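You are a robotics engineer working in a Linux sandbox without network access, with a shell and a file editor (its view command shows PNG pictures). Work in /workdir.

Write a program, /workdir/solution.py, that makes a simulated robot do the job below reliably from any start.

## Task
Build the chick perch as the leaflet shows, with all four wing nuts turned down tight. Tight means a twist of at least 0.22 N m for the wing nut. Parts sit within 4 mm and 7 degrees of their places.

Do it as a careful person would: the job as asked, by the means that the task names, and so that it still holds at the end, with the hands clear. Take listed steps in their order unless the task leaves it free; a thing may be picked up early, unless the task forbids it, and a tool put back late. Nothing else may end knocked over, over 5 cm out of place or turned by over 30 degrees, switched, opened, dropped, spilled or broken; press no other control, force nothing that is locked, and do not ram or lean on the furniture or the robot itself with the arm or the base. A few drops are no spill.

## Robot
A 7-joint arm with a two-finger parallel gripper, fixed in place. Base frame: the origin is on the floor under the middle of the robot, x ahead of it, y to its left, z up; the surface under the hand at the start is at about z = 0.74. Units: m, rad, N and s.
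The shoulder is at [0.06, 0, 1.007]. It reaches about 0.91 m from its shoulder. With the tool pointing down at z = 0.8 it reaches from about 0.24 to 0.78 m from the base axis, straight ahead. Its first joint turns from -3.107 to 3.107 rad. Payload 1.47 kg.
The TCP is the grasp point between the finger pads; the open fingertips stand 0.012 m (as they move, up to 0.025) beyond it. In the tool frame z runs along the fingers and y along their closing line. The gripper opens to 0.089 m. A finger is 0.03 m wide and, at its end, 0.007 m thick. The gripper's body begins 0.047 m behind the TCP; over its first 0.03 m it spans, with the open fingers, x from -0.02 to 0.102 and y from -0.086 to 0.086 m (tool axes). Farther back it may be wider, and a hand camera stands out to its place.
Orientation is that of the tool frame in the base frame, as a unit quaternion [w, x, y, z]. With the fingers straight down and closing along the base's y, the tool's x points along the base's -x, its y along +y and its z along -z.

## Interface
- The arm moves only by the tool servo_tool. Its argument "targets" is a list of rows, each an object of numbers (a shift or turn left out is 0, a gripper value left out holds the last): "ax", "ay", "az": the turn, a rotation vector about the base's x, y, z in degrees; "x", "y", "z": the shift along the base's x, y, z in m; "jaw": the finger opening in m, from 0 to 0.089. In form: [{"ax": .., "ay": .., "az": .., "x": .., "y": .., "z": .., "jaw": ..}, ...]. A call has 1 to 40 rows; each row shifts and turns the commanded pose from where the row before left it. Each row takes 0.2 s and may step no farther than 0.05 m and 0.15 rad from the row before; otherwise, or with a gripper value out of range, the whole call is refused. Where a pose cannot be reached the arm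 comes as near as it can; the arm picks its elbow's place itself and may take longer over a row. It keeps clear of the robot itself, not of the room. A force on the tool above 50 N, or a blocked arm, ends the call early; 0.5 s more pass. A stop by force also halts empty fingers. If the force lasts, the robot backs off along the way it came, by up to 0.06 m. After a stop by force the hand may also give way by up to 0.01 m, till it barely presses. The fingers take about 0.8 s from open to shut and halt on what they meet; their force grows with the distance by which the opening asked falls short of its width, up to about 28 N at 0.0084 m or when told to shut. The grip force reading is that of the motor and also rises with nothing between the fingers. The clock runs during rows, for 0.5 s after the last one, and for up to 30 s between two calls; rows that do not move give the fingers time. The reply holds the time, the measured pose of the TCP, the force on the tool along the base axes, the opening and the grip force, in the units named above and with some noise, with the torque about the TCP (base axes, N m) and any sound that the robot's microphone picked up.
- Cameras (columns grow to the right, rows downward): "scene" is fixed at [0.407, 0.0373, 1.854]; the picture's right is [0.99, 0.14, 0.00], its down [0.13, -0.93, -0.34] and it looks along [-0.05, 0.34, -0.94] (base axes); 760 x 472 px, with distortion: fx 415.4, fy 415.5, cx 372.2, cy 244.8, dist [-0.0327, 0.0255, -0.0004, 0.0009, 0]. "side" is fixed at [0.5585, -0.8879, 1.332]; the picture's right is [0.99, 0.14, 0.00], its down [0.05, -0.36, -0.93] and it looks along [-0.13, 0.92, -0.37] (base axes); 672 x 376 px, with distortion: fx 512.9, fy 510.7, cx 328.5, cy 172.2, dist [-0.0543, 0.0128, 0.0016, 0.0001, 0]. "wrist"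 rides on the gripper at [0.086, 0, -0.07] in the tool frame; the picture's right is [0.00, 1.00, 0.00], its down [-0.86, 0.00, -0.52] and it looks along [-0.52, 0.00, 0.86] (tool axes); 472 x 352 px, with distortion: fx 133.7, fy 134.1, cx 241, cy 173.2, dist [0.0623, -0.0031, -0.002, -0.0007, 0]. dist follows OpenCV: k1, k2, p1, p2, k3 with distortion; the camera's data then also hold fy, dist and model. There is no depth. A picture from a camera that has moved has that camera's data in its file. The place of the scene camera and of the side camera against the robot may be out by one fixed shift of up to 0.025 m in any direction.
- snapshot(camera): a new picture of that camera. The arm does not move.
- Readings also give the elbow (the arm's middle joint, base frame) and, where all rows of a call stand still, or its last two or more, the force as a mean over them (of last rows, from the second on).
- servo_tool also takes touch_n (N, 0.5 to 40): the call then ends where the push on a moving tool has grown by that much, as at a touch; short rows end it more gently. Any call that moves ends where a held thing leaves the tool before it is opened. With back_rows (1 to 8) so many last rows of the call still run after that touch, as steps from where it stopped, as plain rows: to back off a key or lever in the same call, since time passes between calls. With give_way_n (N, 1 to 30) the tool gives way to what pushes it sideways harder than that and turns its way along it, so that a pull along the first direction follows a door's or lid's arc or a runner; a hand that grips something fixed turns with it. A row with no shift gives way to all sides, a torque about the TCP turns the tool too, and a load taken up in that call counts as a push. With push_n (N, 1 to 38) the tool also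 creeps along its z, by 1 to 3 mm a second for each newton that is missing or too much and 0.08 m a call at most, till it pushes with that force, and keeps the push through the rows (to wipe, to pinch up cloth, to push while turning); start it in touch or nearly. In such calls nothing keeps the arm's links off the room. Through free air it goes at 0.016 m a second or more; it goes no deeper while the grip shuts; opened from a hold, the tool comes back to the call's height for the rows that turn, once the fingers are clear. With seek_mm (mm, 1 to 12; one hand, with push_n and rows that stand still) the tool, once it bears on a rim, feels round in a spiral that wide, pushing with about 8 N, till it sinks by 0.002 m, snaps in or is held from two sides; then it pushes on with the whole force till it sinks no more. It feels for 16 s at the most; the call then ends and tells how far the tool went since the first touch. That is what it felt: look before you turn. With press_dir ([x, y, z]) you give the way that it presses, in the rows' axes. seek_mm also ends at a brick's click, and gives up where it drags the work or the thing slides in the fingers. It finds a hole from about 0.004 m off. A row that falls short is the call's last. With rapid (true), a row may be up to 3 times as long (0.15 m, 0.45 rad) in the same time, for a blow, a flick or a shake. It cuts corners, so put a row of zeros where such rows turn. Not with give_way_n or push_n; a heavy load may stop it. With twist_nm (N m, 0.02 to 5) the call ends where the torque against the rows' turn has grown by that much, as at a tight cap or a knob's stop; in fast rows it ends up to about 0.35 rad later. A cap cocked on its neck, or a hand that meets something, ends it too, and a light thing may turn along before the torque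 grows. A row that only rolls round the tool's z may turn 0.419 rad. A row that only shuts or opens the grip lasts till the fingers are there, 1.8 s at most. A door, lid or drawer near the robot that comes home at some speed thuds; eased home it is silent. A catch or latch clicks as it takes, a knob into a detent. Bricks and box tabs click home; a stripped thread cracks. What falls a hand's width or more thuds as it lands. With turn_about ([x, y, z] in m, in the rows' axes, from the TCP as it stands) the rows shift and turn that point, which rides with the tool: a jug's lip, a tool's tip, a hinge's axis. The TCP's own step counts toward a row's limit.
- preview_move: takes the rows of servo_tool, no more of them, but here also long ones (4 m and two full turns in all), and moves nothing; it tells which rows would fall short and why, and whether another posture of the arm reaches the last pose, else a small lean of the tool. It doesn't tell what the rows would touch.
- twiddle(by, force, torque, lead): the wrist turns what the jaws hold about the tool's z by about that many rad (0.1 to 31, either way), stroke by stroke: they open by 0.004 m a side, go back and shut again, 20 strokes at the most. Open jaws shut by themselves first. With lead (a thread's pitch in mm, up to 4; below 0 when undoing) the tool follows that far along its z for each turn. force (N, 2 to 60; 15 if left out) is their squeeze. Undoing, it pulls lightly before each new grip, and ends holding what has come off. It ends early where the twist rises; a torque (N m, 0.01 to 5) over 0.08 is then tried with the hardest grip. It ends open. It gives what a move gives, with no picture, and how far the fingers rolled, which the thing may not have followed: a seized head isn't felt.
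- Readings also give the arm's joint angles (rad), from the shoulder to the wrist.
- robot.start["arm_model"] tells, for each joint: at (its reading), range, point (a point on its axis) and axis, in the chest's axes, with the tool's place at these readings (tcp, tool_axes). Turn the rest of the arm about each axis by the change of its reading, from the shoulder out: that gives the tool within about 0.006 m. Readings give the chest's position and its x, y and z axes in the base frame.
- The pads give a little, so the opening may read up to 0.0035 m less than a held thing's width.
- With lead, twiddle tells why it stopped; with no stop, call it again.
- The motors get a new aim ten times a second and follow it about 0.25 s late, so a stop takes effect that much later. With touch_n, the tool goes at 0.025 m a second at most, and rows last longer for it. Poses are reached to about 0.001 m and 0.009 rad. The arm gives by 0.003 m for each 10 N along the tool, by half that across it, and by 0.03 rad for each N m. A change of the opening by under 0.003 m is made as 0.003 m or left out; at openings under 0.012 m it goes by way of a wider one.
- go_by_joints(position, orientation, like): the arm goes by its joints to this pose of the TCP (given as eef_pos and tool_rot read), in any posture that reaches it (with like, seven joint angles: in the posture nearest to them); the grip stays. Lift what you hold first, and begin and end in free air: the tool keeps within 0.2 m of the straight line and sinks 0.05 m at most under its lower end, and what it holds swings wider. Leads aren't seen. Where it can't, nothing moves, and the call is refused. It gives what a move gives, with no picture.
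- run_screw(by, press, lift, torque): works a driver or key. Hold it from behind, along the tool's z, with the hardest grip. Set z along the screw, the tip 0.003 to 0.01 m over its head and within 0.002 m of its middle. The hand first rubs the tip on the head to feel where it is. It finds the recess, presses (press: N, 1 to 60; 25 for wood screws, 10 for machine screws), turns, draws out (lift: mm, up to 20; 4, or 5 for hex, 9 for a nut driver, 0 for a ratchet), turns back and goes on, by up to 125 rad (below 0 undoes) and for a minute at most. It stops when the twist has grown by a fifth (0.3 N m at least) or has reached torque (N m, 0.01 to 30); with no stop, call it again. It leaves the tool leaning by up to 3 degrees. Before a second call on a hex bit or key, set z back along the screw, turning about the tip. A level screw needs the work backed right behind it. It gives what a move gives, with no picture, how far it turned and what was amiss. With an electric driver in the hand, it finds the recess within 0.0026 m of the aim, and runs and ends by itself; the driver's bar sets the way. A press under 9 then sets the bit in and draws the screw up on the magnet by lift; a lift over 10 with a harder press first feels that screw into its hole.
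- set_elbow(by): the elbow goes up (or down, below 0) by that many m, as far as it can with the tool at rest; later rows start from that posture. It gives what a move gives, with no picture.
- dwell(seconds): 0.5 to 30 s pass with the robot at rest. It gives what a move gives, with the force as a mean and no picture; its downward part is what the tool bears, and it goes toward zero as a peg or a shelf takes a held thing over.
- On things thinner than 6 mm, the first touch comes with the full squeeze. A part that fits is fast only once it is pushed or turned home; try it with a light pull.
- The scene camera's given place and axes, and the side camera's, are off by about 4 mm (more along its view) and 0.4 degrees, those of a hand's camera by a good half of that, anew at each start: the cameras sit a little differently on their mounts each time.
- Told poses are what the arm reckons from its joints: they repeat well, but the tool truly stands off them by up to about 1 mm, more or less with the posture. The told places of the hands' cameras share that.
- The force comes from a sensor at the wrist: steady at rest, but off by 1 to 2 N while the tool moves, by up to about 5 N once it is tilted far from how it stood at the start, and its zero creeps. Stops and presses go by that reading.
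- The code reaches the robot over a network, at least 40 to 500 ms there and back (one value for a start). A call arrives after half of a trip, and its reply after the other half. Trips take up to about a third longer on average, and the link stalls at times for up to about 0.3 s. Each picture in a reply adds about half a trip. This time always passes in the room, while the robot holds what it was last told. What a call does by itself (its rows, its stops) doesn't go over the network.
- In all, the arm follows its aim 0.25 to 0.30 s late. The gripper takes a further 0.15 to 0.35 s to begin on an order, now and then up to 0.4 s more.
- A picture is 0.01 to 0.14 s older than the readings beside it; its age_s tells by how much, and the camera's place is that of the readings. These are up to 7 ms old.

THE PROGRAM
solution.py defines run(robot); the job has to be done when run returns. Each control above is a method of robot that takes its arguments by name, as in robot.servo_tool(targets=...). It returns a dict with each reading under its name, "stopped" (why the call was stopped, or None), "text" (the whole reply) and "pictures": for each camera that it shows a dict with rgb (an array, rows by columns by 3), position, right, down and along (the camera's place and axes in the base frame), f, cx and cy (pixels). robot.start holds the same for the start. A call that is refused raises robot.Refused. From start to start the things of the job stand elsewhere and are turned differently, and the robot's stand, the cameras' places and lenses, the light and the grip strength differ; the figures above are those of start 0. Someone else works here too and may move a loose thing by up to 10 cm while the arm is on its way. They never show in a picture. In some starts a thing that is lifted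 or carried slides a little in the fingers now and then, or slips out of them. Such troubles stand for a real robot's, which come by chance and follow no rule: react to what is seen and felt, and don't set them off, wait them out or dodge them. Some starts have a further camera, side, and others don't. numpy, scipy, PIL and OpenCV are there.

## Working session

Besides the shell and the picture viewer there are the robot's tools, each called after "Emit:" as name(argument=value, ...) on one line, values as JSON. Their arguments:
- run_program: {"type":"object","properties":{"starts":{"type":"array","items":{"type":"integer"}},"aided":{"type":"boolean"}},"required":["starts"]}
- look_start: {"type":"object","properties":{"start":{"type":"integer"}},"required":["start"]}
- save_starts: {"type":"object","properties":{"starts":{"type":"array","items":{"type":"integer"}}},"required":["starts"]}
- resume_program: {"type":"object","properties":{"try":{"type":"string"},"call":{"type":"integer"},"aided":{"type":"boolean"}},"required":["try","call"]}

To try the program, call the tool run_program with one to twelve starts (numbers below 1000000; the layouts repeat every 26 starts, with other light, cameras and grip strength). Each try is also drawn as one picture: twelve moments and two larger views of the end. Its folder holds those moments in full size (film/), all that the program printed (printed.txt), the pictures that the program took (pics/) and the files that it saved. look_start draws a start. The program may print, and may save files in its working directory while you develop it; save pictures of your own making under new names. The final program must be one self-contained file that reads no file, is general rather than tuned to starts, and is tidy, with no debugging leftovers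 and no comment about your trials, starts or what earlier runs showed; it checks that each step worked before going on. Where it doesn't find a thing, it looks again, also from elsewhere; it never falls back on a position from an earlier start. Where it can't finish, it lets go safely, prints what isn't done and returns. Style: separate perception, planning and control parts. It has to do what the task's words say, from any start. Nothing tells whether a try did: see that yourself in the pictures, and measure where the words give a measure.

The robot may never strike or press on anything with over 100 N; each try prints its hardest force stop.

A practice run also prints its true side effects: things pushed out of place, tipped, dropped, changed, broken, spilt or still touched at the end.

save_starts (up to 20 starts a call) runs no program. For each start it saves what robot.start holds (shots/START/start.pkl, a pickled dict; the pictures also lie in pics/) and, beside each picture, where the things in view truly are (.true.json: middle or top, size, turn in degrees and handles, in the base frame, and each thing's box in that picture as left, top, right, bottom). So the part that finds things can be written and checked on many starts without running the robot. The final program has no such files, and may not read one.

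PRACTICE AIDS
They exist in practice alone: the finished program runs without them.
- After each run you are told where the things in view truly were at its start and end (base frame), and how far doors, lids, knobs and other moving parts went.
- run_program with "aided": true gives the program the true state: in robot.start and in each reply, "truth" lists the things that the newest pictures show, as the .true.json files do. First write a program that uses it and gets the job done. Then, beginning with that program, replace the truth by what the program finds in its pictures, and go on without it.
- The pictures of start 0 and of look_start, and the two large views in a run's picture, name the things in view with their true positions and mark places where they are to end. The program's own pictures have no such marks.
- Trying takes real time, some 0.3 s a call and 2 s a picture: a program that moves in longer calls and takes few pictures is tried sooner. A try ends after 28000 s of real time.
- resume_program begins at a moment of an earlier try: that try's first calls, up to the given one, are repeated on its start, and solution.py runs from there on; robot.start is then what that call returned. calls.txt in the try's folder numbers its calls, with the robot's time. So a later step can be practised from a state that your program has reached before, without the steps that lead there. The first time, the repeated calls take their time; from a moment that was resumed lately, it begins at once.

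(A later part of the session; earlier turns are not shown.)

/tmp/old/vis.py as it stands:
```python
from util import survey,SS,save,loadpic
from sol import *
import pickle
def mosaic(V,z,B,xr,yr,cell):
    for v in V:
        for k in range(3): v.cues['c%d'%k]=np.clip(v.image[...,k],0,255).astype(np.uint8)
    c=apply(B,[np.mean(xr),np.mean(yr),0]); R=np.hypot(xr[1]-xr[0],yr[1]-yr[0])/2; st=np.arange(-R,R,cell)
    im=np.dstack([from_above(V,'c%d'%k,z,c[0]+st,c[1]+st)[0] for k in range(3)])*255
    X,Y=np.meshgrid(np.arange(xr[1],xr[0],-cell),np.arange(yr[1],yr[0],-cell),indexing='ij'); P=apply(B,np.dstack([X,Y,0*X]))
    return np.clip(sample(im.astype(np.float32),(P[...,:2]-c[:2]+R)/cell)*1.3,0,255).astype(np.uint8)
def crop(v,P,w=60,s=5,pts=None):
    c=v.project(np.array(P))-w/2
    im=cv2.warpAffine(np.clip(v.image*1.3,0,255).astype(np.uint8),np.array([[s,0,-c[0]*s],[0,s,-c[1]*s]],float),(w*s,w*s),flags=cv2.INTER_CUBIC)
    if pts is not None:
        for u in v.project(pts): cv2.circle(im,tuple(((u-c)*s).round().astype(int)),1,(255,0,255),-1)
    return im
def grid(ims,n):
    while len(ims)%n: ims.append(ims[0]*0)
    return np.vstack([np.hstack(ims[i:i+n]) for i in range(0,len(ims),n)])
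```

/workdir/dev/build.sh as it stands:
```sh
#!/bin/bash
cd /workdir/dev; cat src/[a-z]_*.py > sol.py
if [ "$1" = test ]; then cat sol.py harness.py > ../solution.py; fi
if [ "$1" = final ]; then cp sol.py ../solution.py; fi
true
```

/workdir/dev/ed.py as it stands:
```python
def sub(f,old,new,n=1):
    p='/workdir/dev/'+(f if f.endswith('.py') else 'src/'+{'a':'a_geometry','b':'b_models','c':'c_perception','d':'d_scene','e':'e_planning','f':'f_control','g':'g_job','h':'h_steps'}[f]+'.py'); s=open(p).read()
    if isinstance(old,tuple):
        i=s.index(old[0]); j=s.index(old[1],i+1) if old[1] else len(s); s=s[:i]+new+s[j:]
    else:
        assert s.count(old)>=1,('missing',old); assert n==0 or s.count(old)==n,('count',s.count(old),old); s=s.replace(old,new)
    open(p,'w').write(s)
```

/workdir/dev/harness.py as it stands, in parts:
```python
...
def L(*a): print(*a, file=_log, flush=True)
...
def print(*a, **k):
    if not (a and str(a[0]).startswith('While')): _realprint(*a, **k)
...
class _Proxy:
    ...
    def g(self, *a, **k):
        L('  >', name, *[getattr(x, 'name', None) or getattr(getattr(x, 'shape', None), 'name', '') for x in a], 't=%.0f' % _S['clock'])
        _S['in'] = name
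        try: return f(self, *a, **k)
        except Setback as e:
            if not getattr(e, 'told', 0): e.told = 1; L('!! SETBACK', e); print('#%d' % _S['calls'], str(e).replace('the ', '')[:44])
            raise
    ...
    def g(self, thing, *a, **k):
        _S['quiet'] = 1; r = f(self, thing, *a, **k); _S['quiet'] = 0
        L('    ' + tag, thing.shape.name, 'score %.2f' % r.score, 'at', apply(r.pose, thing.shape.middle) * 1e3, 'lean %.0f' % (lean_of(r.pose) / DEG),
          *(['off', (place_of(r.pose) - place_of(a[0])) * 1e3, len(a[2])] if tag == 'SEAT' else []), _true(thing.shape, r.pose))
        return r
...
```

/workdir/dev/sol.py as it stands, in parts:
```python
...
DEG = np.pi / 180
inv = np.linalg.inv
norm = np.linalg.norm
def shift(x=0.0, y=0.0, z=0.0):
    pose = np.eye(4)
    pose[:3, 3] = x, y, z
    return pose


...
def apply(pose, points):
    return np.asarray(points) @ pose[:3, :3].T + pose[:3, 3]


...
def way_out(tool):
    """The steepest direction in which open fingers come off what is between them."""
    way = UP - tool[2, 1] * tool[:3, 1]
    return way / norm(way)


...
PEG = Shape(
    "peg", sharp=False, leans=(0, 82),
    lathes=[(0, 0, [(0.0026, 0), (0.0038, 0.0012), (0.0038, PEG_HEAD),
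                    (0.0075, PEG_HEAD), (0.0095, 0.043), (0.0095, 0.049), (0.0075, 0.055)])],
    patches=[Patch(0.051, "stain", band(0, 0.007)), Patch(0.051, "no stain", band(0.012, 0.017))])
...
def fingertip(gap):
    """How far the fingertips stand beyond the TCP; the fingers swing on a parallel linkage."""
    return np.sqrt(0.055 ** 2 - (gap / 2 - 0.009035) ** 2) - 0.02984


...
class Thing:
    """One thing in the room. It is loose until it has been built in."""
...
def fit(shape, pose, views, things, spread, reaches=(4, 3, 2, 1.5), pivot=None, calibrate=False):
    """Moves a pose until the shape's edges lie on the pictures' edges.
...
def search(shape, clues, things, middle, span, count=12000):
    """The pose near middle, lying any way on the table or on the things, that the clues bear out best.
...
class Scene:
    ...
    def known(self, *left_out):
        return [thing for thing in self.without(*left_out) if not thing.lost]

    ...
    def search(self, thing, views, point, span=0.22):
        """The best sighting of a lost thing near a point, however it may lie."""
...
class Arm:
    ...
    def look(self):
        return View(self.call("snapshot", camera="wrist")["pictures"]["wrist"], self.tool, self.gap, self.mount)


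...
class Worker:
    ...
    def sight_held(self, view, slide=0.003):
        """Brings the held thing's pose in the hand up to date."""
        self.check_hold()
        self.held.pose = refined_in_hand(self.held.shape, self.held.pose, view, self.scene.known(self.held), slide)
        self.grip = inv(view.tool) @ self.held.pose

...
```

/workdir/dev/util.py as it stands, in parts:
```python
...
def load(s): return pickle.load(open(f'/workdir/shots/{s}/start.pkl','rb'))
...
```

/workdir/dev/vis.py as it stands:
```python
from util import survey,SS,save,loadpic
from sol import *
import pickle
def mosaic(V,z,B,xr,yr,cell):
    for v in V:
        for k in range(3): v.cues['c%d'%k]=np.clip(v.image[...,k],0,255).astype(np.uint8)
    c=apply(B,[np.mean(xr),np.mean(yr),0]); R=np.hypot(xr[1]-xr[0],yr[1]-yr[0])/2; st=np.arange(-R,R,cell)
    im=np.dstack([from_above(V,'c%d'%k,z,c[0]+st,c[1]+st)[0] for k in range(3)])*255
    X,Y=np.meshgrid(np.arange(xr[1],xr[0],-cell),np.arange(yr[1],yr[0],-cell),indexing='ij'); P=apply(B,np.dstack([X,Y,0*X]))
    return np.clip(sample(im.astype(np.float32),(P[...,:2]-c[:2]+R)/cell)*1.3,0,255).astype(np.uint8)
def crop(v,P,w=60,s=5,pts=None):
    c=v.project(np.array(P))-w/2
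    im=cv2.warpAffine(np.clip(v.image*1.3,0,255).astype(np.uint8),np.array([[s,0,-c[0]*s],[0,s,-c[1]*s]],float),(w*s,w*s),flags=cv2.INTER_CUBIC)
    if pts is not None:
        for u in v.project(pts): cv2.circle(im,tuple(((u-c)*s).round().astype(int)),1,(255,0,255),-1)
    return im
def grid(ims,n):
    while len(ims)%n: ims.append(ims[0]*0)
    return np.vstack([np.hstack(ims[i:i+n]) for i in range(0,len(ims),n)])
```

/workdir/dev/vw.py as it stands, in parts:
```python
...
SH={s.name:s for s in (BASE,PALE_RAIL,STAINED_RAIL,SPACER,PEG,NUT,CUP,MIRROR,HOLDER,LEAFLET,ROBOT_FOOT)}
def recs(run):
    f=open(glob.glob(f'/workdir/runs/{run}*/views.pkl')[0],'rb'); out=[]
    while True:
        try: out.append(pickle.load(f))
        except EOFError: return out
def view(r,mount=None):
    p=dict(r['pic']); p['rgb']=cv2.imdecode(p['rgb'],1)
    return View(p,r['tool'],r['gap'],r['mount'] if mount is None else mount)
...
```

View /workdir/v/a.png

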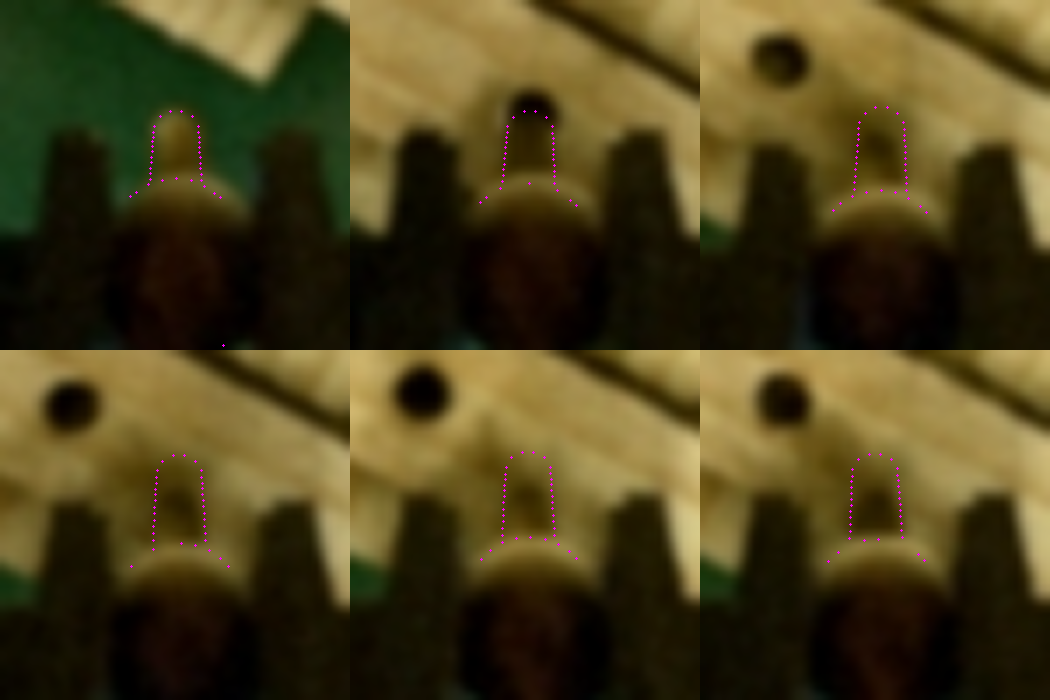

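```bash
cd /workdir; cat > dev/e3.py <<'E'
import glob,re,collections
rows=[]
for d in sorted(glob.glob('runs/0[4-6]*_start*')):
    try: L=open(d+'/log.txt').read().split('\n')
    except OSError: continue
    i=0
    while i<len(L):
        if L[i].startswith('  > present pale rail'):
            j=i+1; fits=[]; 
            while j<len(L) and not L[j].startswith('  >'):
                m=re.search(r'fit peg 1 score (\S+) moved \[(.*?)\] \[(.*?)\] (?:err\[(.*?)\] yaw\S+ tilt(\d+))?',L[j])
                if m: fits.append(m.groups())
                j+=1
            n=0; k=j+1; sb=''
            if j<len(L) and 'work_in' in L[j]:
                while k<len(L) and not L[k].startswith('  >'):
                    n+=L[k].startswith('    view'); 
                    if 'SETBACK' in L[k]: sb=L[k]
                    k+=1
                rows.append((d[5:],n,fits,sb))
        i+=1
print(len(rows),sorted(collections.Counter(r[1] for r in rows).items()))
for r in rows:
    if r[1]>=2: print(r[0],r[1],[(f[0],f[1].split()[2],f[2].split()[:2],f[4]) for f in r[2]],r[3][10:40])
import numpy as np
a=np.array([[float(x) for x in r[2][1][2].split()[:2]]+[r[1]] for r in rows if len(r[2])==2])
for lo,hi in((0,0.5),(0.5,1),(1,2),(2,3),(3,20)):
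    s=(abs(a[:,1])>=lo)&(abs(a[:,1])<hi); print(lo,hi,s.sum(),(a[s,2]>0).mean().round(2),(a[s,2]>3).sum())
E
python3 dev/e3.py
```

```text
201 [(0, 185), (1, 4), (5, 1), (37, 8), (38, 1), (40, 1), (43, 1)]
040_start227 5 [('0.43', '-1.', ['-0.', '1.'], '0'), ('0.91', '-1.5', ['-0.3', '4.6'], '1')] 
045_start261 37 [('0.75', '-0.4', ['0.7', '-0.6'], '1'), ('0.44', '0.1', ['-1.2', '0.2'], '1')]  the peg does not go in
045_start262 37 [('0.76', '-2.', ['0.5', '0.1'], '1'), ('0.65', '-0.8', ['-0.2', '-0.9'], '1')]  the peg does not go in
045_start262 43 [('0.60', '-1.6', ['-0.9', '0.6'], '2'), ('0.69', '0.1', ['0.4', '0.5'], '1')]  the peg does not go in
045_start262 37 [('0.51', '-1.6', ['-0.4', '-0.5'], '1'), ('0.62', '-1.1', ['0.5', '0.2'], '2')]  the peg does not go in
045_start262 37 [('0.55', '-2.3', ['-0.6', '0.4'], '2'), ('0.62', '0.', ['0.3', '0.5'], '1')]  the peg does not go in
045_start262 40 [('0.65', '-1.7', ['-0.1', '0.1'], '1'), ('0.68', '0.7', ['0.3', '0.1'], '1')]  the peg does not go in
045_start262 37 [('0.82', '-2.', ['1.1', '0.4'], '1'), ('0.59', '-0.', ['-0.2', '0.7'], '2')]  the peg does not go in
045_start262 38 [('0.69', '-1.4', ['-0.8', '-0.'], '3'), ('0.80', '-1.', ['-0.1', '-0.4'], '2')]  the peg does not go in
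045_start262 37 [('0.57', '-1.5', ['0.4', '-0.3'], '1'), ('0.75', '-0.8', ['0.', '0.8'], '2')]  the peg does not go in
053_start427 37 [('0.54', '1.7', ['0.2', '0.1'], '1'), ('0.57', '-2.1', ['1.3', '2.4'], '1')]  the peg does not go in
062_start483 37 [('0.76', '1.9', ['0.5', '0.6'], '1'), ('0.76', '-1.7', ['0.1', '3.6'], '1')]  the peg does not go in
0 0.5 85 0.05 4
0.5 1 78 0.06 5
1 2 27 0.04 0
2 3 3 0.67 1
3 20 8 0.5 2
```

```bash
cd /workdir/dev; sed -n 1,275p src/c_perception.py
```

```text
# ======================================================================================
# Perception
# ======================================================================================

Sighting = namedtuple("Sighting", "pose score")
LEAST_MATCH = 0.2                       # the share of its outline that a thing must show
HOLE_MATCH = 0.42                       # the least score of a hole that is there
SHINY = (NUT, MIRROR)                   # these may mirror the cloth


def best_of(sightings):
    return max(sightings, key=lambda sighting: sighting.score)


def ramp(values, zero, one):
    return np.clip((values - zero) / (one - zero), 0, 1)


def sample(image, pixels, how=cv2.INTER_LINEAR):
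    pixels = pixels.astype(np.float32)
    return cv2.remap(image, pixels[..., 0], pixels[..., 1], how, borderMode=cv2.BORDER_CONSTANT)


class View:
    """One picture of the hand's camera; mount corrects the camera's told place."""

    BODY_ROW = 268                      # below this row the gripper's body fills the picture

    def __init__(self, picture, tool, gap, mount):
        self.image = cv2.GaussianBlur(np.asarray(picture["rgb"], np.float32), (0, 0), 0.6)
        self.focal = np.array([picture["f"], picture["fy"]])
        self.centre = np.array([picture["cx"], picture["cy"]])
        self.dist = np.array(picture["dist"], float)
        axes = np.stack([picture["right"], picture["down"], picture["along"]], 1)
        self.told = shift(*picture["position"])
        self.told[:3, :3] = Rotation.from_matrix(axes).as_matrix()
        self.camera = self.told @ mount
        self.tool, self.gap = tool, gap
        self.free = self.beside_hand(gap)
        self.colour, self.cues = self.read_colours()

    def project(self, points, camera=None):
        camera = self.camera if camera is None else camera
        local = (points - place_of(camera)) @ camera[:3, :3]
        x, y = (local[..., axis] / np.maximum(local[..., 2], 1e-3) for axis in (0, 1))
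        k1, k2, p1, p2 = self.dist[:4]
        square = np.minimum(x * x + y * y, 6)
        gain = 1 + k1 * square + k2 * square ** 2
        return np.stack([x * gain + 2 * p1 * x * y + p2 * (square + 2 * x * x),
                         y * gain + 2 * p2 * x * y + p1 * (square + 2 * y * y)], -1) * self.focal + self.centre

    def rays(self):
        """The direction in which each pixel looks."""
        pixels = np.indices(self.free.shape)[::-1].reshape(2, -1).T
        flat = cv2.undistortPoints(((pixels - self.centre) / self.focal)[:, None], np.eye(3), self.dist)[:, 0]
        rays = np.c_[flat, np.ones(len(flat))] @ self.camera[:3, :3].T
        return rays / norm(rays, axis=1, keepdims=True)

    def beside_hand(self, gap):
        """1 where the picture shows the room and 0 where it shows the hand."""
        hand = np.zeros(self.image.shape[:2], np.uint8)
        for solid in finger_solids(gap):
            corners = self.project(apply(self.tool, skin(solid, 0.02)))
            cv2.fillConvexPoly(hand, cv2.convexHull(np.round(corners).astype(np.int32)), 1)
        hand[self.BODY_ROW:], hand[:3], hand[:, :3], hand[:, -3:] = 1, 1, 1, 1
        return 1 - cv2.dilate(hand, np.ones((5, 5), np.uint8))

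    def beside(self, things):
        """1 where the picture shows neither the hand nor any of the things."""
        free = self.free.copy()
        for thing in things:
            for points in thing.shape.skins:
                local = apply(inv(self.camera) @ thing.pose, points)
                local = local[norm(local[:, :2], axis=1) < 2.4 * local[:, 2]]
                if len(local):
                    corners = np.round(self.project(apply(self.camera, local))).astype(np.int32)
                    cv2.fillConvexPoly(free, cv2.convexHull(corners), 0)
        return free

    def read_colours(self):
        """Each pixel's redness, blueness and lightness against the cloth, and how much it looks like each material."""
        log = np.log(self.image + 4)
        colour = np.dstack([log[..., 0] - log[..., 1], log[..., 2] - log[..., 1], log[..., 1]])
        green = (colour[..., 0] < -0.1) & (colour[..., 1] < -0.08) & (self.image[..., 1] > 20) & (self.free > 0)
        cloth = np.median(colour[green if green.any() else self.free > 0], 0)
        red, blue, light = np.moveaxis(colour - cloth, 2, 0)
        warm = red + 0.75 * (cloth[0] + 0.35)           # the same for a paler or a deeper green
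        ruddy = warm - 0.3 * light
        vivid = np.clip(1 - 1.35 * (cloth[0] + 0.33) - 0.33 * (cloth[2] - 4.2), 0.55, 1)      # less if washed out
        red = red / vivid
        around = cv2.medianBlur(np.uint8(40 * log[..., 1]), 21) / 40
        gleam = ramp(log[..., 1] - around, 0.25, 0.5) * ramp(blue, 0.1, 0.25)
        cues = {"cloth": ramp(red, 0.3, 0.12) * ramp(blue, 0.5, 0.35) * (1 - gleam),
                "paper": ramp(light, 0.1, 0.4) * ramp(red, 0.1, 0.25) * ramp(blue - warm, -0.35, -0.15),
                "pale": ramp(red, 0.2, 0.35) * ramp(ruddy, 0.7, 0.5) * ramp(light, -0.2, 0.3),
                "stain": ramp(ruddy, 0.5, 0.75) * ramp(warm, 0.4, 0.55),
                "red": ramp(ruddy, 0.9, 1.3),
                "yellow": ramp(blue / vivid, -0.45, -0.8) * ramp(light, -0.1, 0.3) * ramp(red, 0.2, 0.35),
                "shine": ramp(red + light, 0.0, 1.2) * ramp(warm - 0.5 * blue, 0.5, 0.3)}
        return colour - cloth, {name: np.round(255 * cue).astype(np.uint8) for name, cue in cues.items()}

    def find_edges(self, points, tangents, reach):
        """For points on a model's edges: the picture's edge within reach pixels, its normal and its contrast."""
        pixels = self.project(points)
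        along = self.project(points + 1e-4 * tangents) - pixels
        along /= norm(along, axis=1, keepdims=True) + 1e-12
        across = along[:, ::-1] * [-1, 1]
        offsets = np.arange(-reach - 1.5, reach + 1.51, 0.5)
        lines = pixels[:, None] + offsets[:, None] * across[:, None]
        profile = sum(sample(self.image, lines + side * along[:, None], cv2.INTER_CUBIC) for side in (-0.7, 0.7)) / 2
        change = profile[:, 2:] - profile[:, :-2]
        slope, offsets = norm(change, axis=2), offsets[1:-1]
        peaks = (slope[:, 1:-1] >= slope[:, :-2]) & (slope[:, 1:-1] >= slope[:, 2:])
        best = np.argmax(peaks * slope[:, 1:-1] * np.exp(-0.5 * (offsets[1:-1] / reach) ** 2), 1) + 1
        rows = np.arange(len(points))
        before, top, after = (slope[rows, best + step] for step in (-1, 0, 1))
        found = offsets[best] + np.clip(0.25 * (after - before) / np.maximum(2 * top - before - after, 1e-6), -1, 1)
        found += 0.15 * np.sign(change[rows, best].sum(1))          # blur spreads the brighter side
        contrast = top * peaks[rows, best - 1] / (norm(profile[rows, best + 1], axis=1) + 60)
        return pixels + found[:, None] * across, across, contrast


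def from_above(views, cue, height, xs, ys, things=(), slant=1.8):
    """A cue mapped onto a level plane, and where it was seen: the hand and the things given hide it.

    Each spot is taken from the views that look most steeply down on it.
    """
    total, weights = np.zeros((2, len(ys), len(xs)), np.float32)
    for view in views:
        eye = place_of(view.camera) - height * UP
        columns, rows = (np.flatnonzero(abs(axis - at) < slant * eye[2]) for axis, at in ((xs, eye[0]), (ys, eye[1])))
        if len(columns) and len(rows):
            x, y = np.meshgrid(xs[columns], ys[rows])
            pixels = view.project(np.dstack([x, y, 0 * x + height]))
            square = (x - eye[0]) ** 2 + (y - eye[1]) ** 2 + eye[2] ** 2
            weight = sample(view.beside(things), pixels, cv2.INTER_NEAREST) * (eye[2] ** 2 / square) ** 6 / square
            total[np.ix_(rows, columns)] += weight * sample(view.cues[cue], pixels) / 255
            weights[np.ix_(rows, columns)] += weight
    return total / np.maximum(weights, 1e-9), np.float32(weights > 0)


def spot(shape, views, middle, span, things=(), foot=TABLE, cell=0.002, most=1):
    """The places within span of middle that look most like a standing shape, the likeliest first."""
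    margin = int((shape.radius + 0.018) / cell)
    steps = np.arange(-int(span / cell) - margin, int(span / cell) + margin + 1) * cell
    xs, ys = middle[0] + steps, middle[1] + steps
    maps = {(height, cue): from_above(views, cue.split()[-1], foot + height, xs, ys, things)
            for height, cue, _ in shape.patches}
    x, y = np.meshgrid(*[np.arange(-margin, margin + 1) * cell] * 2)
    best, yaws = np.zeros((2, len(steps) - 2 * margin, len(steps) - 2 * margin))
    for yaw in np.arange(0, max(shape.period, 1e-6), np.clip(2.5 * cell / shape.radius, 2 * DEG, 12 * DEG)):
        along, across = x * np.cos(yaw) + y * np.sin(yaw), y * np.cos(yaw) - x * np.sin(yaw)
        score = 1
        for patch in shape.patches:
            region = patch.region(along, across).astype(np.float32)
            cue, seen = (cv2.matchTemplate(layer, region / region.sum(), cv2.TM_CCORR) for layer in maps[patch[:2]])
            share = cue / np.maximum(seen, 0.6)
            score = score * (1 - share - 0.3 * ramp(seen, 0.5, 0) if patch.cue.startswith("no ") else share).clip(0)
        yaws[score > best] = yaw
        best = np.maximum(best, score)
    sightings = []
    smooth = cv2.GaussianBlur(best, (0, 0), 1.5)
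    rows, columns = np.nonzero(smooth == ndimage.maximum_filter(smooth, int(0.015 / cell) | 1))
    for index in np.argsort(-smooth[rows, columns])[:most]:
        row, column = rows[index], columns[index]
        pose = standing(xs[column + margin], ys[row + margin], yaws[row, column], foot)
        sightings.append(Sighting(pose, best[max(row - 1, 0):row + 2, max(column - 1, 0):column + 2].max()))
    return sightings


def cast(solid, start, way):
    """How many times way rays go from start till they enter a solid (infinite if never), and across which axis."""
    way = np.where(abs(way) < 1e-9, 1e-9, way)
    near, far = (solid.middle - solid.half - start) / way, (solid.middle + solid.half - start) / way
    enter, leave = np.minimum(near, far), np.maximum(near, far)
    if solid.round:
        offset, square = (start - solid.middle)[..., :2], (way[:, :2] ** 2).sum(1)
        closest = -(offset * way[:, :2]).sum(1) / square
        miss = ((offset + closest[:, None] * way[:, :2]) ** 2).sum(1)
        half = np.sqrt(np.maximum(solid.half[0] ** 2 - miss, 0) / square)
        enter[:, :2], leave[:, :2] = (closest - half)[:, None], (closest + half)[:, None]
    entry = enter.max(1).clip(0)
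    return np.where(entry < leave.min(1), entry, np.inf), enter.argmax(1)


def hidden(points, eye, things):
    """Which of the points cannot be seen from eye for the things in between."""
    covered = np.zeros(len(points), bool)
    for shape, pose in things:
        start = apply(inv(pose), points)
        for solid in shape.solids:
            covered |= cast(solid, start, apply(inv(pose), eye) - start)[0] < 1
    return covered


def match_edges(shape, pose, view, others, reach):
    """The shape's edge points that show in a view, with the picture's edges next to them."""
    eye = place_of(view.camera)
    outline = shape.outline(apply(inv(pose), eye))
    points = apply(pose, outline[:, :3])
    tangents, outward = outline[:, 3:6] @ pose[:3, :3].T, outline[:, 6:] @ pose[:3, :3].T
    seen = (sample(view.free, view.project(points)[None], cv2.INTER_NEAREST)[0] > 0) & (points[:, 2] > TABLE + 0.005)
    seen &= ((points - eye) @ view.camera[:3, 2] > 0.03) & (norm((points - eye)[:, :2], axis=1) < 0.26)
    seen[seen] = ~hidden((points + 0.001 * outward)[seen], eye, [(shape, pose), *others])
    return (points[seen], *view.find_edges(points[seen], tangents[seen], reach)) if seen.any() else None


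def bare_share(thing, view, things):
    """How much of a thing's place shows the bare cloth in a view, and how much of the place is in sight."""
    eye, points = place_of(view.camera), apply(thing.pose, thing.shape.core)
    pixels = view.project(points)[None]
    seen = (sample(view.free, pixels, cv2.INTER_NEAREST)[0] > 0) & ((points - eye) @ view.camera[:3, 2] > 0.03)
    seen &= ~hidden(points, eye, nearby(thing.shape, thing.pose, things))
    return (sample(view.cues["cloth"], pixels)[0] * seen).sum() / 255 / max(seen.sum(), 1), seen.mean()


def shows(thing, view, things):
    """Whether a view bears out that a thing is at its pose: it covers the cloth there, and has edges."""
    bare, seen = bare_share(thing, view, things)
    edges = fit(thing.shape, thing.pose, [view], things, [0.0005] * 6, (2,)).score
    return seen < 0.2 or (bare < 0.2 or thing.shape in SHINY) and edges > LEAST_MATCH


def nearby(shape, pose, things):
    return [(thing.shape, thing.pose) for thing in things
            if norm((thing.place - place_of(pose))[:2]) < thing.shape.radius + shape.radius + 0.1]


def fit(shape, pose, views, things, spread, reaches=(4, 3, 2, 1.5), pivot=None, calibrate=False):
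    """Moves a pose until the shape's edges lie on the pictures' edges.

    spread is how far the pose may be out, as three shifts and three turns about pivot (by default its own frame).
    Gives a Sighting, whose score is the share of the outline that was matched.
    With calibrate, the camera's mount is fitted too and the views are corrected.
    """
    pivot = pose if pivot is None else pivot
    others = nearby(shape, pose, things)
    spread = np.array([*spread, *([0.004] * 3 + [0.01] * 3 if calibrate else [])]) + 1e-7
    values, score = np.zeros(len(spread)), 0.0

    def motion(guess):
        return pivot @ nudge(guess[:6]) @ inv(pivot)

    def misses(guess, view, points, edges, normals):
        camera = view.told @ nudge(guess[6:]) if calibrate else view.camera
        return ((view.project(apply(motion(guess), points), camera) - edges) * normals).sum(1)

    for reach in reaches:
        rows = []
        for view in views:
            match = match_edges(shape, motion(values) @ pose, view, others, reach)
            if match:
                seen = (view, apply(inv(motion(values)), match[0]), match[1], match[2])
                miss = misses(values, *seen)
                slopes = [(misses(values + step, *seen) - miss) / 1e-6 for step in 1e-6 * np.eye(len(values))]
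                rows.append(np.stack([miss, match[3], *slopes], 1))
        if not rows:
            return Sighting(pose, 0.0)
        rows = np.vstack(rows)
        miss, strength, slopes = rows[:, 0], np.clip(rows[:, 1] / 0.12, 0, 1) ** 2, rows[:, 2:]
        step = np.zeros(len(values))
        for _ in range(6):
            weights = strength / (1 + ((miss + slopes @ step) / (0.35 * reach)) ** 2) ** 2
            step = -np.linalg.solve(slopes.T @ (slopes * weights[:, None]) + np.diag(spread ** -2),
                                    slopes.T @ (weights * miss) + values / spread ** 2)
        values += step
        score = np.mean(strength * (abs(miss + slopes @ step) < 0.7))
        if calibrate:
            for view in views:
                view.camera = view.told @ nudge(values[6:])
    return Sighting(motion(values) @ pose, score)


def colour_change(colours, reference):
    return ramp(norm((colours - reference) * [1, 0.7, 0.45], axis=-1), 0.08, 0.25)
```

```bash
cd /workdir; cat >> dev/e3.py <<'E'
print('---')
for r in rows:
    f=r[2]
    if len(f)==2 and (r[1]==1 or any(abs(float(x))>2 for g in f for x in g[2].split()[:2])) and not r[0].startswith('045'):
        print(r[0],r[1],[(g[0],g[1].split()[2],*g[2].split()[:2],'true',g[4]) for g in f])
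E
python3 dev/e3.py | sed -n '/---/,$p' | tr -d "',"
```

```text
---
040_start227 5 [(0.43 -1. -0. 1. true 0) (0.91 -1.5 -0.3 4.6 true 1)]
043_start234 0 [(0.49 0.4 0.8 0.2 true 0) (0.71 -1.2 -2.2 0.1 true 1)]
043_start235 0 [(0.83 0.1 -0.5 2. true 5) (0.70 0.2 -0.4 4.2 true 3)]
043_start241 1 [(0.36 1.2 1. -0.3 true 0) (0.62 -0.4 -0. 3.7 true 1)]
044_start247 0 [(0.59 -0.1 2.8 -1.4 true 3) (0.72 -0. -2.1 -0.2 true 3)]
044_start250 0 [(0.86 -0.3 -0.6 -2.2 true 3) (0.69 -0.2 -0.1 -0.7 true 1)]
046_start267 1 [(0.43 0.6 -0.4 -0.2 true 3) (0.46 -1.1 0.2 3.2 true 2)]
046_start268 0 [(0.62 0.1 2.3 0.6 true 1) (0.63 0. -0.2 0.2 true 2)]
046_start281 1 [(0.58 1.4 1. 1.1 true 1) (0.52 -1.1 -0.3 2.4 true 2)]
048_start401 0 [(0.60 -2.4 3.4 -1.3 true 2) (0.91 0. -0.5 -0.4 true 2)]
048_start403 0 [(0.56 1.1 1.4 0.5 true 1) (0.92 -0.6 -2.7 -0.8 true 2)]
049_start409 0 [(0.58 -0.3 0.3 -1.2 true 1) (0.54 -0.2 -2.1 0.3 true 2)]
049_start411 0 [(0.50 0.9 1.6 -0.3 true 1) (0.36 -1. -0.3 3.5 true 3)]
050_start417 0 [(0.77 0.7 3.6 0.7 true 3) (0.92 0.4 -0.3 -0.5 true 1)]
053_start427 37 [(0.54 1.7 0.2 0.1 true 1) (0.57 -2.1 1.3 2.4 true 1)]
053_start432 0 [(0.65 0.3 -0.6 -2.4 true 2) (0.87 0.5 -0.1 -1.4 true 1)]
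053_start432 0 [(0.50 -0.4 -1.1 0.2 true 0) (0.70 -0.6 0.1 3.5 true 1)]
061_start475 0 [(0.63 -0.6 0.3 0.4 true 1) (0.67 -0.5 -0.2 3.9 true 0)]
062_start480 0 [(0.78 -0.7 -1.4 2.2 true 0) (0.47 -0.4 0.2 0.5 true 3)]
062_start481 0 [(0.83 0.8 3.2 -1.4 true 3) (0.65 -0.5 -0.3 0.7 true 1)]
062_start483 37 [(0.76 1.9 0.5 0.6 true 1) (0.76 -1.7 0.1 3.6 true 1)]
```

```bash
cd /workdir/dev; cat > e4.py <<'E'
from vw import *
import re,collections
from multiprocessing import Pool
def job(d):
    try: L=open(d+'/log.txt').read().split('\n')
    except OSError: return []
    idx=[]
    for i,l in enumerate(L):
        if l.startswith('  > present pale rail'):
            j=i+1; vs=[]
            while j<len(L) and not L[j].startswith('  >'):
                if L[j].startswith('    view'): vs.append(int(L[j].split()[1]))
                j+=1
            if len(vs)==2: idx.append(vs)
    if not idx: return []
    R=recs(d.split('/')[-1]); out=[]
    for a,b in idx:
        r=R[b]
        if not r['truth'] or not r['held']: continue
        v=view(r); pose=r['tool']@r['held'][1]
        ts=[t for t in r['truth'] if t['name']=='wooden peg']
        if not ts: continue
        t=min(ts,key=lambda t:norm(np.array(t['centre'])-apply(pose,PEG.middle)))
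        if norm(np.array(t['centre'])-apply(pose,PEG.middle))>0.02: continue
        th=[Thing(SH[n],p) for n,p,l in r['things'] if not(n=='peg' and norm(p[:3,3]-pose[:3,3])<0.08 and p[2,3]>0.77)]
        pads=v.tool@shift(z=fingertip(v.gap)-0.008); pads[:3,2]=way_out(v.tool); pads[:3,0]=np.cross(pads[:3,1],pads[:3,2])
        res=[pose]
        for sx,sy,re_ in((.04,.06,(5,3,2,1.5)),(.04,.012,(5,3,2,1.5)),(.02,.012,(5,3,2,1.5)),(.04,.06,(2,1.5))):
            res.append(fit(PEG,pose,[v],th,(0.0005,0.0002,0.003,sx,sy,0),reaches=re_,pivot=pads).pose)
        out.append((d[-12:],t['tilt'],[(inv(pads)@p)[:2,2]/DEG-(inv(pads)[:2,2])/DEG for p in res],[ (pads[:3,:3].T@(apply(p,PEG.middle)-t['centre']))*1e3 for p in res]))
    return out
if __name__=='__main__':
    ds=[d for d in sorted(glob.glob('/workdir/runs/0[4-6]*_start*')) if '/045_' not in d]
    with Pool(4) as p: out=sum(p.map(job,ds),[])
    pickle.dump(out,open('peg2.pkl','wb'))
    T=np.array([o[1] for o in out]); A=np.array([o[2] for o in out]); E=np.array([o[3] for o in out])
    print(len(T),sorted(collections.Counter(T.tolist()).items()))
    for k,n in enumerate(('skip','now','y.012','x.02y.012','reach2')):
        e=abs(norm(A[:,k],axis=1)-T); print(n,'rms %.2f'%np.sqrt((e**2).mean()),'>2:',(e>2).sum(),'>2.7:',(e>2.7).sum(),'centre sd',E[:,k].std(0).round(2),'mean',E[:,k].mean(0).round(2))
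E
OMP_NUM_THREADS=1 python3 e4.py
```

```text
178 [(0, 19), (1, 92), (2, 53), (3, 12), (4, 1), (30, 1)]
skip rms 2.62 >2: 14 >2.7: 11 centre sd [1.1  0.52 0.95] mean [0.34 0.22 0.16]
now rms 2.35 >2: 13 >2.7: 3 centre sd [1.07 0.53 0.88] mean [ 0.25  0.12 -0.06]
y.012 rms 2.46 >2: 12 >2.7: 3 centre sd [1.1  0.52 0.89] mean [0.34 0.11 0.11]
x.02y.012 rms 2.51 >2: 12 >2.7: 4 centre sd [1.1  0.51 0.88] mean [0.34 0.13 0.09]
reach2 rms 2.44 >2: 12 >2.7: 2 centre sd [1.09 0.52 0.93] mean [0.41 0.11 0.11]
```

```bash
cd /workdir/dev; python3 - <<'E'
import pickle,numpy as np
np.set_printoptions(precision=1,suppress=True,linewidth=220)
out=pickle.load(open('peg2.pkl','rb'))
for d,t,A,E in out:
    A=np.array(A)
    if t<10 and (abs(A-A[0]).max()>2 or t>=3): print(d,t,*[a for a in A], np.array(E)[:,2])
E
```

```text
40_start1039 3 [-0.   0.1] [0.4 2.1] [0.  2.2] [0.  1.5] [0.3 2.1] [0.7 0.9 0.8 0.5 0.7]
040_start227 1 [ 0.  -0.1] [4.6 0.2] [0.  0.3] [0.  0.2] [-1.8  0.3] [ 0.9 -0.5 -0.5 -0.6 -0.3]
043_start234 1 [-0.2 -0.1] [-0.2  2. ] [-0.2  2.1] [-0.3  1.4] [-1.5  2.1] [ 0.5 -0.6  0.6 -0.5 -0.7]
043_start235 3 [-0.1 -0.1] [4.1 0.3] [-0.   0.2] [-0.   0.1] [0.9 0.2] [-2.4 -2.  -2.  -1.9 -2. ]
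043_start241 1 [-0.3 -0.2] [ 3.5 -0.1] [-0.2  0. ] [-0.2  0. ] [ 2.7 -0.1] [ 1.2  0.8  0.5  0.3 -0.1]
044_start247 3 [-0.3  0.1] [-0.5  2.2] [-0.3  2.2] [-0.3  1.8] [-0.2  2.2] [0.3 0.3 0.3 0.2 0.2]
044_start312 3 [0.1 0.1] [0.4 1.2] [0.1 1.2] [0.1 0.9] [-0.3  1.2] [1.3 1.2 1.8 1.7 1.7]
046_start267 2 [-0.3 -0.1] [ 2.9 -0.3] [-0.2  1.6] [-0.3  0.9] [1.1 1.3] [2.2 1.1 1.5 1.5 1.3]
046_start281 2 [ 0.3 -0.2] [2.7 0.1] [0.3 0.9] [0.4 0.5] [0.8 0.7] [1.6 0.5 1.2 0.9 0.1]
048_start398 0 [0.1 0. ] [-1.9  0.6] [0.  0.6] [0.  0.5] [-0.8  0.7] [1.8 2.2 1.6 1.9 2. ]
048_start403 2 [-0.   0.2] [-0.9  2.9] [-0.1  2.9] [-0.1  2.2] [-0.9  2.9] [1.  0.4 0.4 0.4 0.5]
049_start409 2 [ 0.  -0.2] [0.3 1.9] [0.1 1.8] [-0.   0.2] [-0.   0.3] [ 0.  -0.1 -0.1 -0.1 -0. ]
049_start411 3 [-0.3 -0.1] [-0.3  0.7] [-0.3  0.7] [-0.3  0.5] [-0.2  0.7] [-0.2  0.4 -0.8 -0.9  0.5]
049_start411 3 [-0.4 -0.2] [3.1 0.2] [-0.3  0.8] [-0.4  0.1] [-0.5  0.8] [ 0.5 -0.5  0.3 -0.1  0.1]
049_start413 3 [-0.3  0.1] [ 0.3 -0.4] [-0.3 -0.4] [-0.3 -0.3] [ 0.2 -0.4] [1.8 1.9 1.6 1.3 1.8]
053_start423 3 [0.  0.1] [ 0.6 -0.6] [ 0.  -0.1] [0.  0.2] [0.1 0.3] [ 1.2 -0.2  1.5  1.6  1.6]
053_start427 3 [-0.  -0.2] [-0.6  0.9] [-0.   0.9] [-0.   0.7] [0.  0.9] [ 0.8 -0.  -0.3 -0.3 -0. ]
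053_start427 1 [ 0.1 -0.2] [ 2.5 -1.5] [ 0.2 -1.4] [ 0.2 -0.9] [ 0.4 -1.5] [2.1 0.1 2.7 0.4 2.1]
053_start432 1 [-0.1 -0.1] [ 3.4 -0.2] [-0.1 -0. ] [-0.1 -0. ] [1.1 0.1] [-0.3 -1.  -0.8 -1.1 -1. ]
053_start442 3 [-0.  0.] [0.  0.6] [-0.   0.6] [-0.   0.5] [-0.3  0.6] [0.5 0.7 0.3 1.  0.6]
061_start475 0 [0.4 0.2] [4.3 0.3] [0.4 0.5] [0.4 0.2] [4.1 0.4] [-0.5 -1.1 -0.6 -0.6 -1.1]
062_start479 4 [0.  0.2] [1.7 1.8] [0.1 1.8] [-0.   0.6] [0.9 1.5] [ 0.6 -1.3 -1.2 -0.3  1.2]
062_start480 3 [-0. -0.] [ 0.5 -0.2] [-0.  -0.4] [-0.  -0.3] [-0.6 -0.4] [-0.5 -0.9 -0.   0.  -0.1]
062_start483 1 [-0.3 -0.2] [ 3.3 -0.2] [-0.3  0.2] [-0.2  0. ] [ 1.3 -0. ] [2.1 0.4 1.1 0.8 1.5]
062_start484 3 [-0.  0.] [0.9 0.8] [0.  0.9] [-0.   0.8] [0.6 0.8] [0.3 1.  0.9 1.  0.5]
```

```bash
cd /workdir/dev; cp -r src src_bak12; cat > e1.py <<'E'
from ed import sub
sub('d', '''def refined_in_hand(shape, pose, view, things, slide):
    """The pose of a held thing, which may have slid so far down the pads or, if it is long, swung in them."""''',
'''def refined_in_hand(shape, pose, view, things, slide=0.003, swing=0.06):
    """The pose of a held thing, which may have slid so far down the pads and, if it is a peg, swung so far in them."""''')
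sub('d', "PEG: (0.0005, 0.0002, slide, 0.04, 0.06, 0),", "PEG: (0.0005, 0.0002, slide, 0.04, swing, 0),")
sub('g', "def sight_held(self, view, slide=0.003):", "def sight_held(self, view, **play):")
sub('g', "view, self.scene.known(self.held), slide)", "view, self.scene.known(self.held), **play)")
sub('h', "for rise, back in ((0.035, 0.05), (0.007, 0.0)):", "for rise, back, swing in ((0.035, 0.05, 0.06), (0.007, 0.0, 0.012)):    # a peg's tip merges with its hole")
sub('h', '''            views.append(arm.look())
            self.sight_held(views[-1])
''', '''            views.append(arm.look())
            self.sight_held(views[-1], swing=swing)
''')
E
python3 e1.py; grep -n "sight_held\|refined_in_hand" src/*.py; awk 'length>120{print FILENAME": "FNR}' src/*.py; sed -n 275,470p src/c_perception.py
```

```text
src/d_scene.py:52:def refined_in_hand(shape, pose, view, things, slide=0.003, swing=0.06):
src/g_job.py:186:    def sight_held(self, view, **play):
src/g_job.py:189:        self.held.pose = refined_in_hand(self.held.shape, self.held.pose, view, self.scene.known(self.held), **play)
src/g_job.py:264:        self.sight_held(arm.look())
src/h_steps.py:52:            self.sight_held(views[-1], swing=swing)
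src/h_steps.py:120:            self.sight_held(arm.look(), slide=0.0002)
    return ramp(norm((colours - reference) * [1, 0.7, 0.45], axis=-1), 0.08, 0.25)


def slid(pose, views, span=0.02, cell=0.0002):
    """A sighting of a rail, moved along itself to where its holes show best; its long edges tell little of that."""
    steps, window = (np.arange(-round(size / cell), round(size / cell) + 1) * cell for size in (span + 0.01, 0.01))
    odd = np.zeros(len(steps))
    for view, hole in product(views, (-HOLE_Y, HOLE_Y)):
        x, y = np.meshgrid(hole + steps, [0, -0.0015, 0.0015, -0.008, 0.008, -0.011, 0.011])
        pixels = view.project(apply(pose, np.dstack([x, y, 0 * x + RAIL_Z])))
        colours, seen = sample(view.colour, pixels), sample(view.free, pixels, cv2.INTER_NEAREST).min(0)
        detail = norm(np.gradient(pixels[0], axis=0), axis=1) / cell / 1000
        odd += seen * detail.clip(0, 2) * colour_change(colours[:3], colours[3:].mean(0)).mean(0)
    scores = np.convolve(odd, np.clip((RAIL_HOLE - abs(window)) / 0.001, -1, 1), "valid") * cell / (4 * RAIL_HOLE)
    alongs = np.linspace(-span, span, len(scores))
    best = np.argmax(scores - 1.5 * abs(alongs))
    return Sighting(pose @ shift(alongs[best]), scores[best])


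def lacks_hole(pose, view):
    """Whether a view shows the place of one of a rail's holes, but no hole there."""
    ends = np.array([[[hole + along, 0, RAIL_Z] for along in (-0.008, 0.008)] for hole in (-HOLE_Y, HOLE_Y)])
    in_sight = sample(view.free, view.project(apply(pose, ends)), cv2.INTER_NEAREST).all(1).any()
    return in_sight and slid(pose, [view], 0.002).score < HOLE_MATCH


def aligned(shape, pose, views, things):
    """The pose of a rail that lies any way, rolled and moved along itself to where the most of its outline shows."""
    def evidence(guess):
        total = 0.0
        for view in views:
            if match := match_edges(shape, guess, view, nearby(shape, guess, things), 2):
                points, edges, normals, contrast = match
                close = abs(((view.project(points) - edges) * normals).sum(1)) < 1
                total += (close * ramp(contrast, 0, 0.12) ** 2 - 0.3).sum()
        return total

    for _ in range(2):
        pivot = pose @ shift(*shape.middle)
        rolled = (pivot @ turn(x=roll * DEG) @ shift(*-shape.middle) for roll in range(-30, 31, 15))
        pose = max((fit(shape, guess, views, things, (0.003, 0.005, 0.005, 0.2, 0.1, 0.05), (5, 4, 3, 2, 1.5),
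                        pivot).pose for guess in rolled), key=evidence)
        pose = max((pose @ shift(along) for along in np.arange(-0.12, 0.121, 0.005)), key=evidence)
    return pose


PLAIN = (BASE, HOLDER, PALE_RAIL, STAINED_RAIL)         # things with large faces of one colour
UNSURE = 0.35                                           # how odd a spot counts that cannot be judged
# The cue that a shape shows above some height, and the share of it that stands out; a nut mirrors what it stands on.
MARKS = {PEG: ("stain", PEG_HEAD, 1), NUT: ("shine", 0, 0.6), CUP: ("red", STUB, 1), STAINED_RAIL: ("stain", 0, 1),
         MIRROR: ("yellow", 0.086, 1), SPACER: ("pale", 0, 1), PALE_RAIL: ("pale", 0, 1)}


class Clues:
    """What a view shows that the known things do not account for."""

    def __init__(self, view, things, within_table):
        self.view, self.within_table = view, within_table
        depth, faces = self.foresee(things)
        odd = 1 - view.cues["cloth"] / 255
        for face in np.unique(faces[faces > 1]):
            colours = view.colour[faces == face]
            odd[faces == face] = np.maximum(colour_change(colours, np.median(colours, 0)), UNSURE)
        known = (ndimage.minimum_filter(faces, 3) == ndimage.maximum_filter(faces, 3)) & (faces > 0)
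        log = np.log(view.image + 25)
        across, down = (cv2.Sobel(log, cv2.CV_32F, *order, scale=1 / 8) for order in ((1, 0), (0, 1)))
        slopes = np.dstack([(across ** 2 - down ** 2).sum(2), 2 * (across * down).sum(2)])      # at twice their angle
        size = norm(slopes, axis=2, keepdims=True) + 1e-9
        slopes = cv2.GaussianBlur(slopes / size * ramp(np.sqrt(size), 0.02, 0.16), (0, 0), 0.7)
        self.layers = np.dstack([depth, np.where(known, odd, UNSURE), slopes]).astype(np.float32)

    def foresee(self, things):
        """For each pixel how far off the known things are, and the number of the plain face it shows (cloth: 1)."""
        eye, rays = place_of(self.view.camera), self.view.rays()
        depth = (TABLE - eye[2]) / np.minimum(rays[:, 2], -0.01)
        faces = np.where(self.within_table(eye + depth[:, None] * rays) > 0.008, 1, 0)
        for index, thing in enumerate(things):
            into, size = inv(thing.pose), np.hypot(thing.shape.radius, thing.shape.height / 2)
            near = np.flatnonzero(norm(np.cross(rays, thing.middle - eye), axis=1) < size)
            for solid in thing.shape.solids:
                entry, axis = cast(solid, apply(into, eye), rays[near] @ into[:3, :3].T)
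                first = entry < depth[near]
                depth[near[first]] = entry[first]
                faces[near[first]] = (2 + 3 * index + axis[first]) * (thing.shape in PLAIN)
        return (layer.reshape(self.view.free.shape) * self.view.free for layer in (depth, faces))

    def at(self, points):
        """For rows of points: their pixels, whether they are in sight, how odd they look and the slopes there."""
        pixels = self.view.project(points)
        layers = sample(self.layers, pixels)
        seen = norm(points - place_of(self.view.camera), axis=-1) < np.minimum(layers[..., 0] + 0.004, 0.38)
        return pixels, seen, layers[..., 1], layers[..., 2:]


def evenly(rows, count):
    return rows[np.linspace(0, len(rows) - 1, count).astype(int)]


@lru_cache(maxsize=None)
def aspects(shape, count=400):
    """Directions all round a shape, and for each the points and tangents of the edges that show from there."""
    heights, angles = np.linspace(-1, 1, count + 2)[1:-1], np.pi * (3 - 5 ** 0.5) * np.arange(count)
    directions = np.c_[np.sqrt(1 - heights ** 2)[:, None] * np.c_[np.cos(angles), np.sin(angles)], heights]
    table = []
    for eye in shape.middle + directions * (0.14 + shape.radius):
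        edges = shape.outline(eye)
        edges = edges[~hidden(edges[:, :3] + 0.001 * edges[:, 6:], eye, [(shape, np.eye(4))])]
        table.append(evenly(edges, 56)[:, :6] - np.r_[shape.middle, 0, 0, 0])
    return directions, np.array(table, np.float32)


def likeness(shape, turns, middles, clues, edges=True):
    """How well the clues bear out each of many poses, given as rotation matrices and the places of the middle."""
    cue, lowest, cover = MARKS[shape]
    back = turns.transpose(0, 2, 1)
    core, marks = (evenly(points - shape.middle, count) @ back + middles[:, None]
                   for points, count in ((shape.core, 29), (shape.skin[shape.skin[:, 2] > lowest], 13)))
    directions, table = aspects(shape)
    sums, counts = np.zeros((2, 3, len(turns)))
    for clue in clues:
        pixels, seen, _, _ = clue.at(marks)
        tests = [clue.at(core)[1:3], (seen, sample(clue.view.cues[cue], pixels) / 255)]
        if edges:
            towards = ((place_of(clue.view.camera) - middles)[:, None] @ turns)[:, 0]
            outline = table[np.argmax(towards @ directions.T, 1)]
            points = outline[..., :3] @ back + middles[:, None]
            pixels, seen, _, slopes = clue.at(points)
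            x, y = np.moveaxis(clue.view.project(points + 0.001 * outline[..., 3:] @ back) - pixels, -1, 0)
            across = slopes[..., 0] * (y * y - x * x) - slopes[..., 1] * 2 * x * y
            tests.append((seen, across / (x * x + y * y + 1e-9)))
        for index, (seen, values) in enumerate(tests):
            sums[index] += (seen * values).mean(1)
            counts[index] += seen.mean(1)
    odd, colour, edge = sums / (counts + 0.5)
    on_table = ramp(clues[0].within_table(middles), 0, 0.03) * (norm((middles - SHOULDER)[:, :2], axis=1) < FULL_REACH)
    return ramp(odd, 0, cover) ** 2 * ramp(colour, -0.04, 0.2) * (edge + 0.1) * on_table


def guesses(shape, clues, relief, middle, span, count, random):
    """Random poses where the clues look odd: turns, middles, and whether each may lie askew."""
    steps = np.arange(-span, span, 0.003)
    spots = np.dstack([*np.meshgrid(middle[0] + steps, middle[1] + steps), np.zeros([len(steps)] * 2)])
    spots[..., 2] = relief.lack(spots) + 0.006
    pixels, seen, odd, _ = map(np.array, zip(*(clue.at(spots) for clue in clues)))
    colour = np.array([sample(clue.view.cues[MARKS[shape][0]], at) for clue, at in zip(clues, pixels)]) / 255
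    odd, colour = (cv2.GaussianBlur((seen * layer).sum(0) / (seen.sum(0) + 0.5), (0, 0), blur)
                   for layer, blur in ((odd, 0.8), (colour, 4)))
    odds = (odd ** 4 * ramp(colour, 0, 0.05)).ravel() + 1e-12
    middles = spots.reshape(-1, 3)[random.choice(len(odds), count, p=odds / odds.sum())]
    askew = random.random(count) < 0.4
    leans = np.where(askew & (random.random(count) < 0.5), np.arccos(random.uniform(-1, 1, count)),
                     random.choice(shape.leans, count))
    yaws, spins = random.uniform(0, 2 * np.pi, (2, count))
    if shape in RAILS:
        angles = np.c_[yaws, askew * random.uniform(-0.75, 0.75, count), leans]
        return Rotation.from_euler("ZYX", angles).as_matrix(), middles, askew
    angles = np.c_[yaws, leans, spins * (askew | (shape.period == 0))]
    return Rotation.from_euler("ZXZ", angles).as_matrix(), middles, askew


def search(shape, clues, things, middle, span, count=12000):
    """The pose near middle, lying any way on the table or on the things, that the clues bear out best.

    Random guesses are bettered step by step.
    """
    random, relief = np.random.default_rng(int(clues[0].view.image.sum())), Relief(things)
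    skin = shape.skin[::len(shape.skin) // 120 + 1] - shape.middle
    levers = np.array([norm(np.delete(skin, axis, 1), axis=1).max() for axis in range(3)])

    def rated(turns, middles, askew, edges=True):
        """Lays the poses onto what is under them, and scores them."""
        middles[:, 2] += relief.lack(skin @ turns.transpose(0, 2, 1) * [0.85, 0.85, 1] + middles[:, None]).max(1)
        return likeness(shape, turns, middles, clues, edges) * np.where(askew, 0.88, 1)

    turns, middles, askew = guesses(shape, clues, relief, middle, span, count, random)
    keep = np.argsort(-rated(turns, middles, askew, edges=False))[:count // 3]
    turns, middles, askew = turns[keep], middles[keep], askew[keep]
    scores = rated(turns, middles, askew)
    for pace, alive in zip(np.geomspace(0.006, 0.0007, 80), np.geomspace(count / 12, 40, 80).astype(int)):
        keep = np.argsort(-scores)[:alive]
        turns, middles, askew, scores = turns[keep], middles[keep], askew[keep], scores[keep]
        noise = random.normal(0, pace, (alive, 7)) * random.random((alive, 7))
        own = Rotation.from_rotvec(noise[:, :3] / levers * np.c_[askew, askew, askew | (shape.period == 0)])
        new_turns = Rotation.from_rotvec(noise[:, 3:4] / levers.max() * UP).as_matrix() @ turns @ own.as_matrix()
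        new_middles = middles + np.c_[noise[:, 4:6], np.zeros(alive)] + turns[..., 0] * noise[:, 6:] * levers[1] / 0.04
        new_scores = rated(new_turns, new_middles, askew)
        better = new_scores > scores
        turns[better], middles[better], scores[better] = new_turns[better], new_middles[better], new_scores[better]
    best = np.argmax(scores)
    pose = shift(*middles[best])
    pose[:3, :3] = turns[best]
    return Sighting(pose @ shift(*-shape.middle), scores[best])
```

```bash
cd /workdir/dev; cat > e1.py <<'E'
from ed import sub
sub('h', "(0.007, 0.0, 0.012)):    # a peg's tip merges with its hole", "(0.007, 0.0, 0.012)):")
sub('h', '''        """Holds the part just over its mouth, and measures both on the way there."""
''', '''        """Holds the part just over its mouth, and measures both on the way there.

        The second look allows a peg little swing, as its tip is then hard to tell from the dark hole under it.
        """
''')
E
python3 e1.py; sed -i "s/^CHAOS = .*/CHAOS = {'cup': (1, 1)}/" harness.py; ./build.sh test; python3 -c "import ast;ast.parse(open('/workdir/solution.py').read())"
```

```text
(no output)
```

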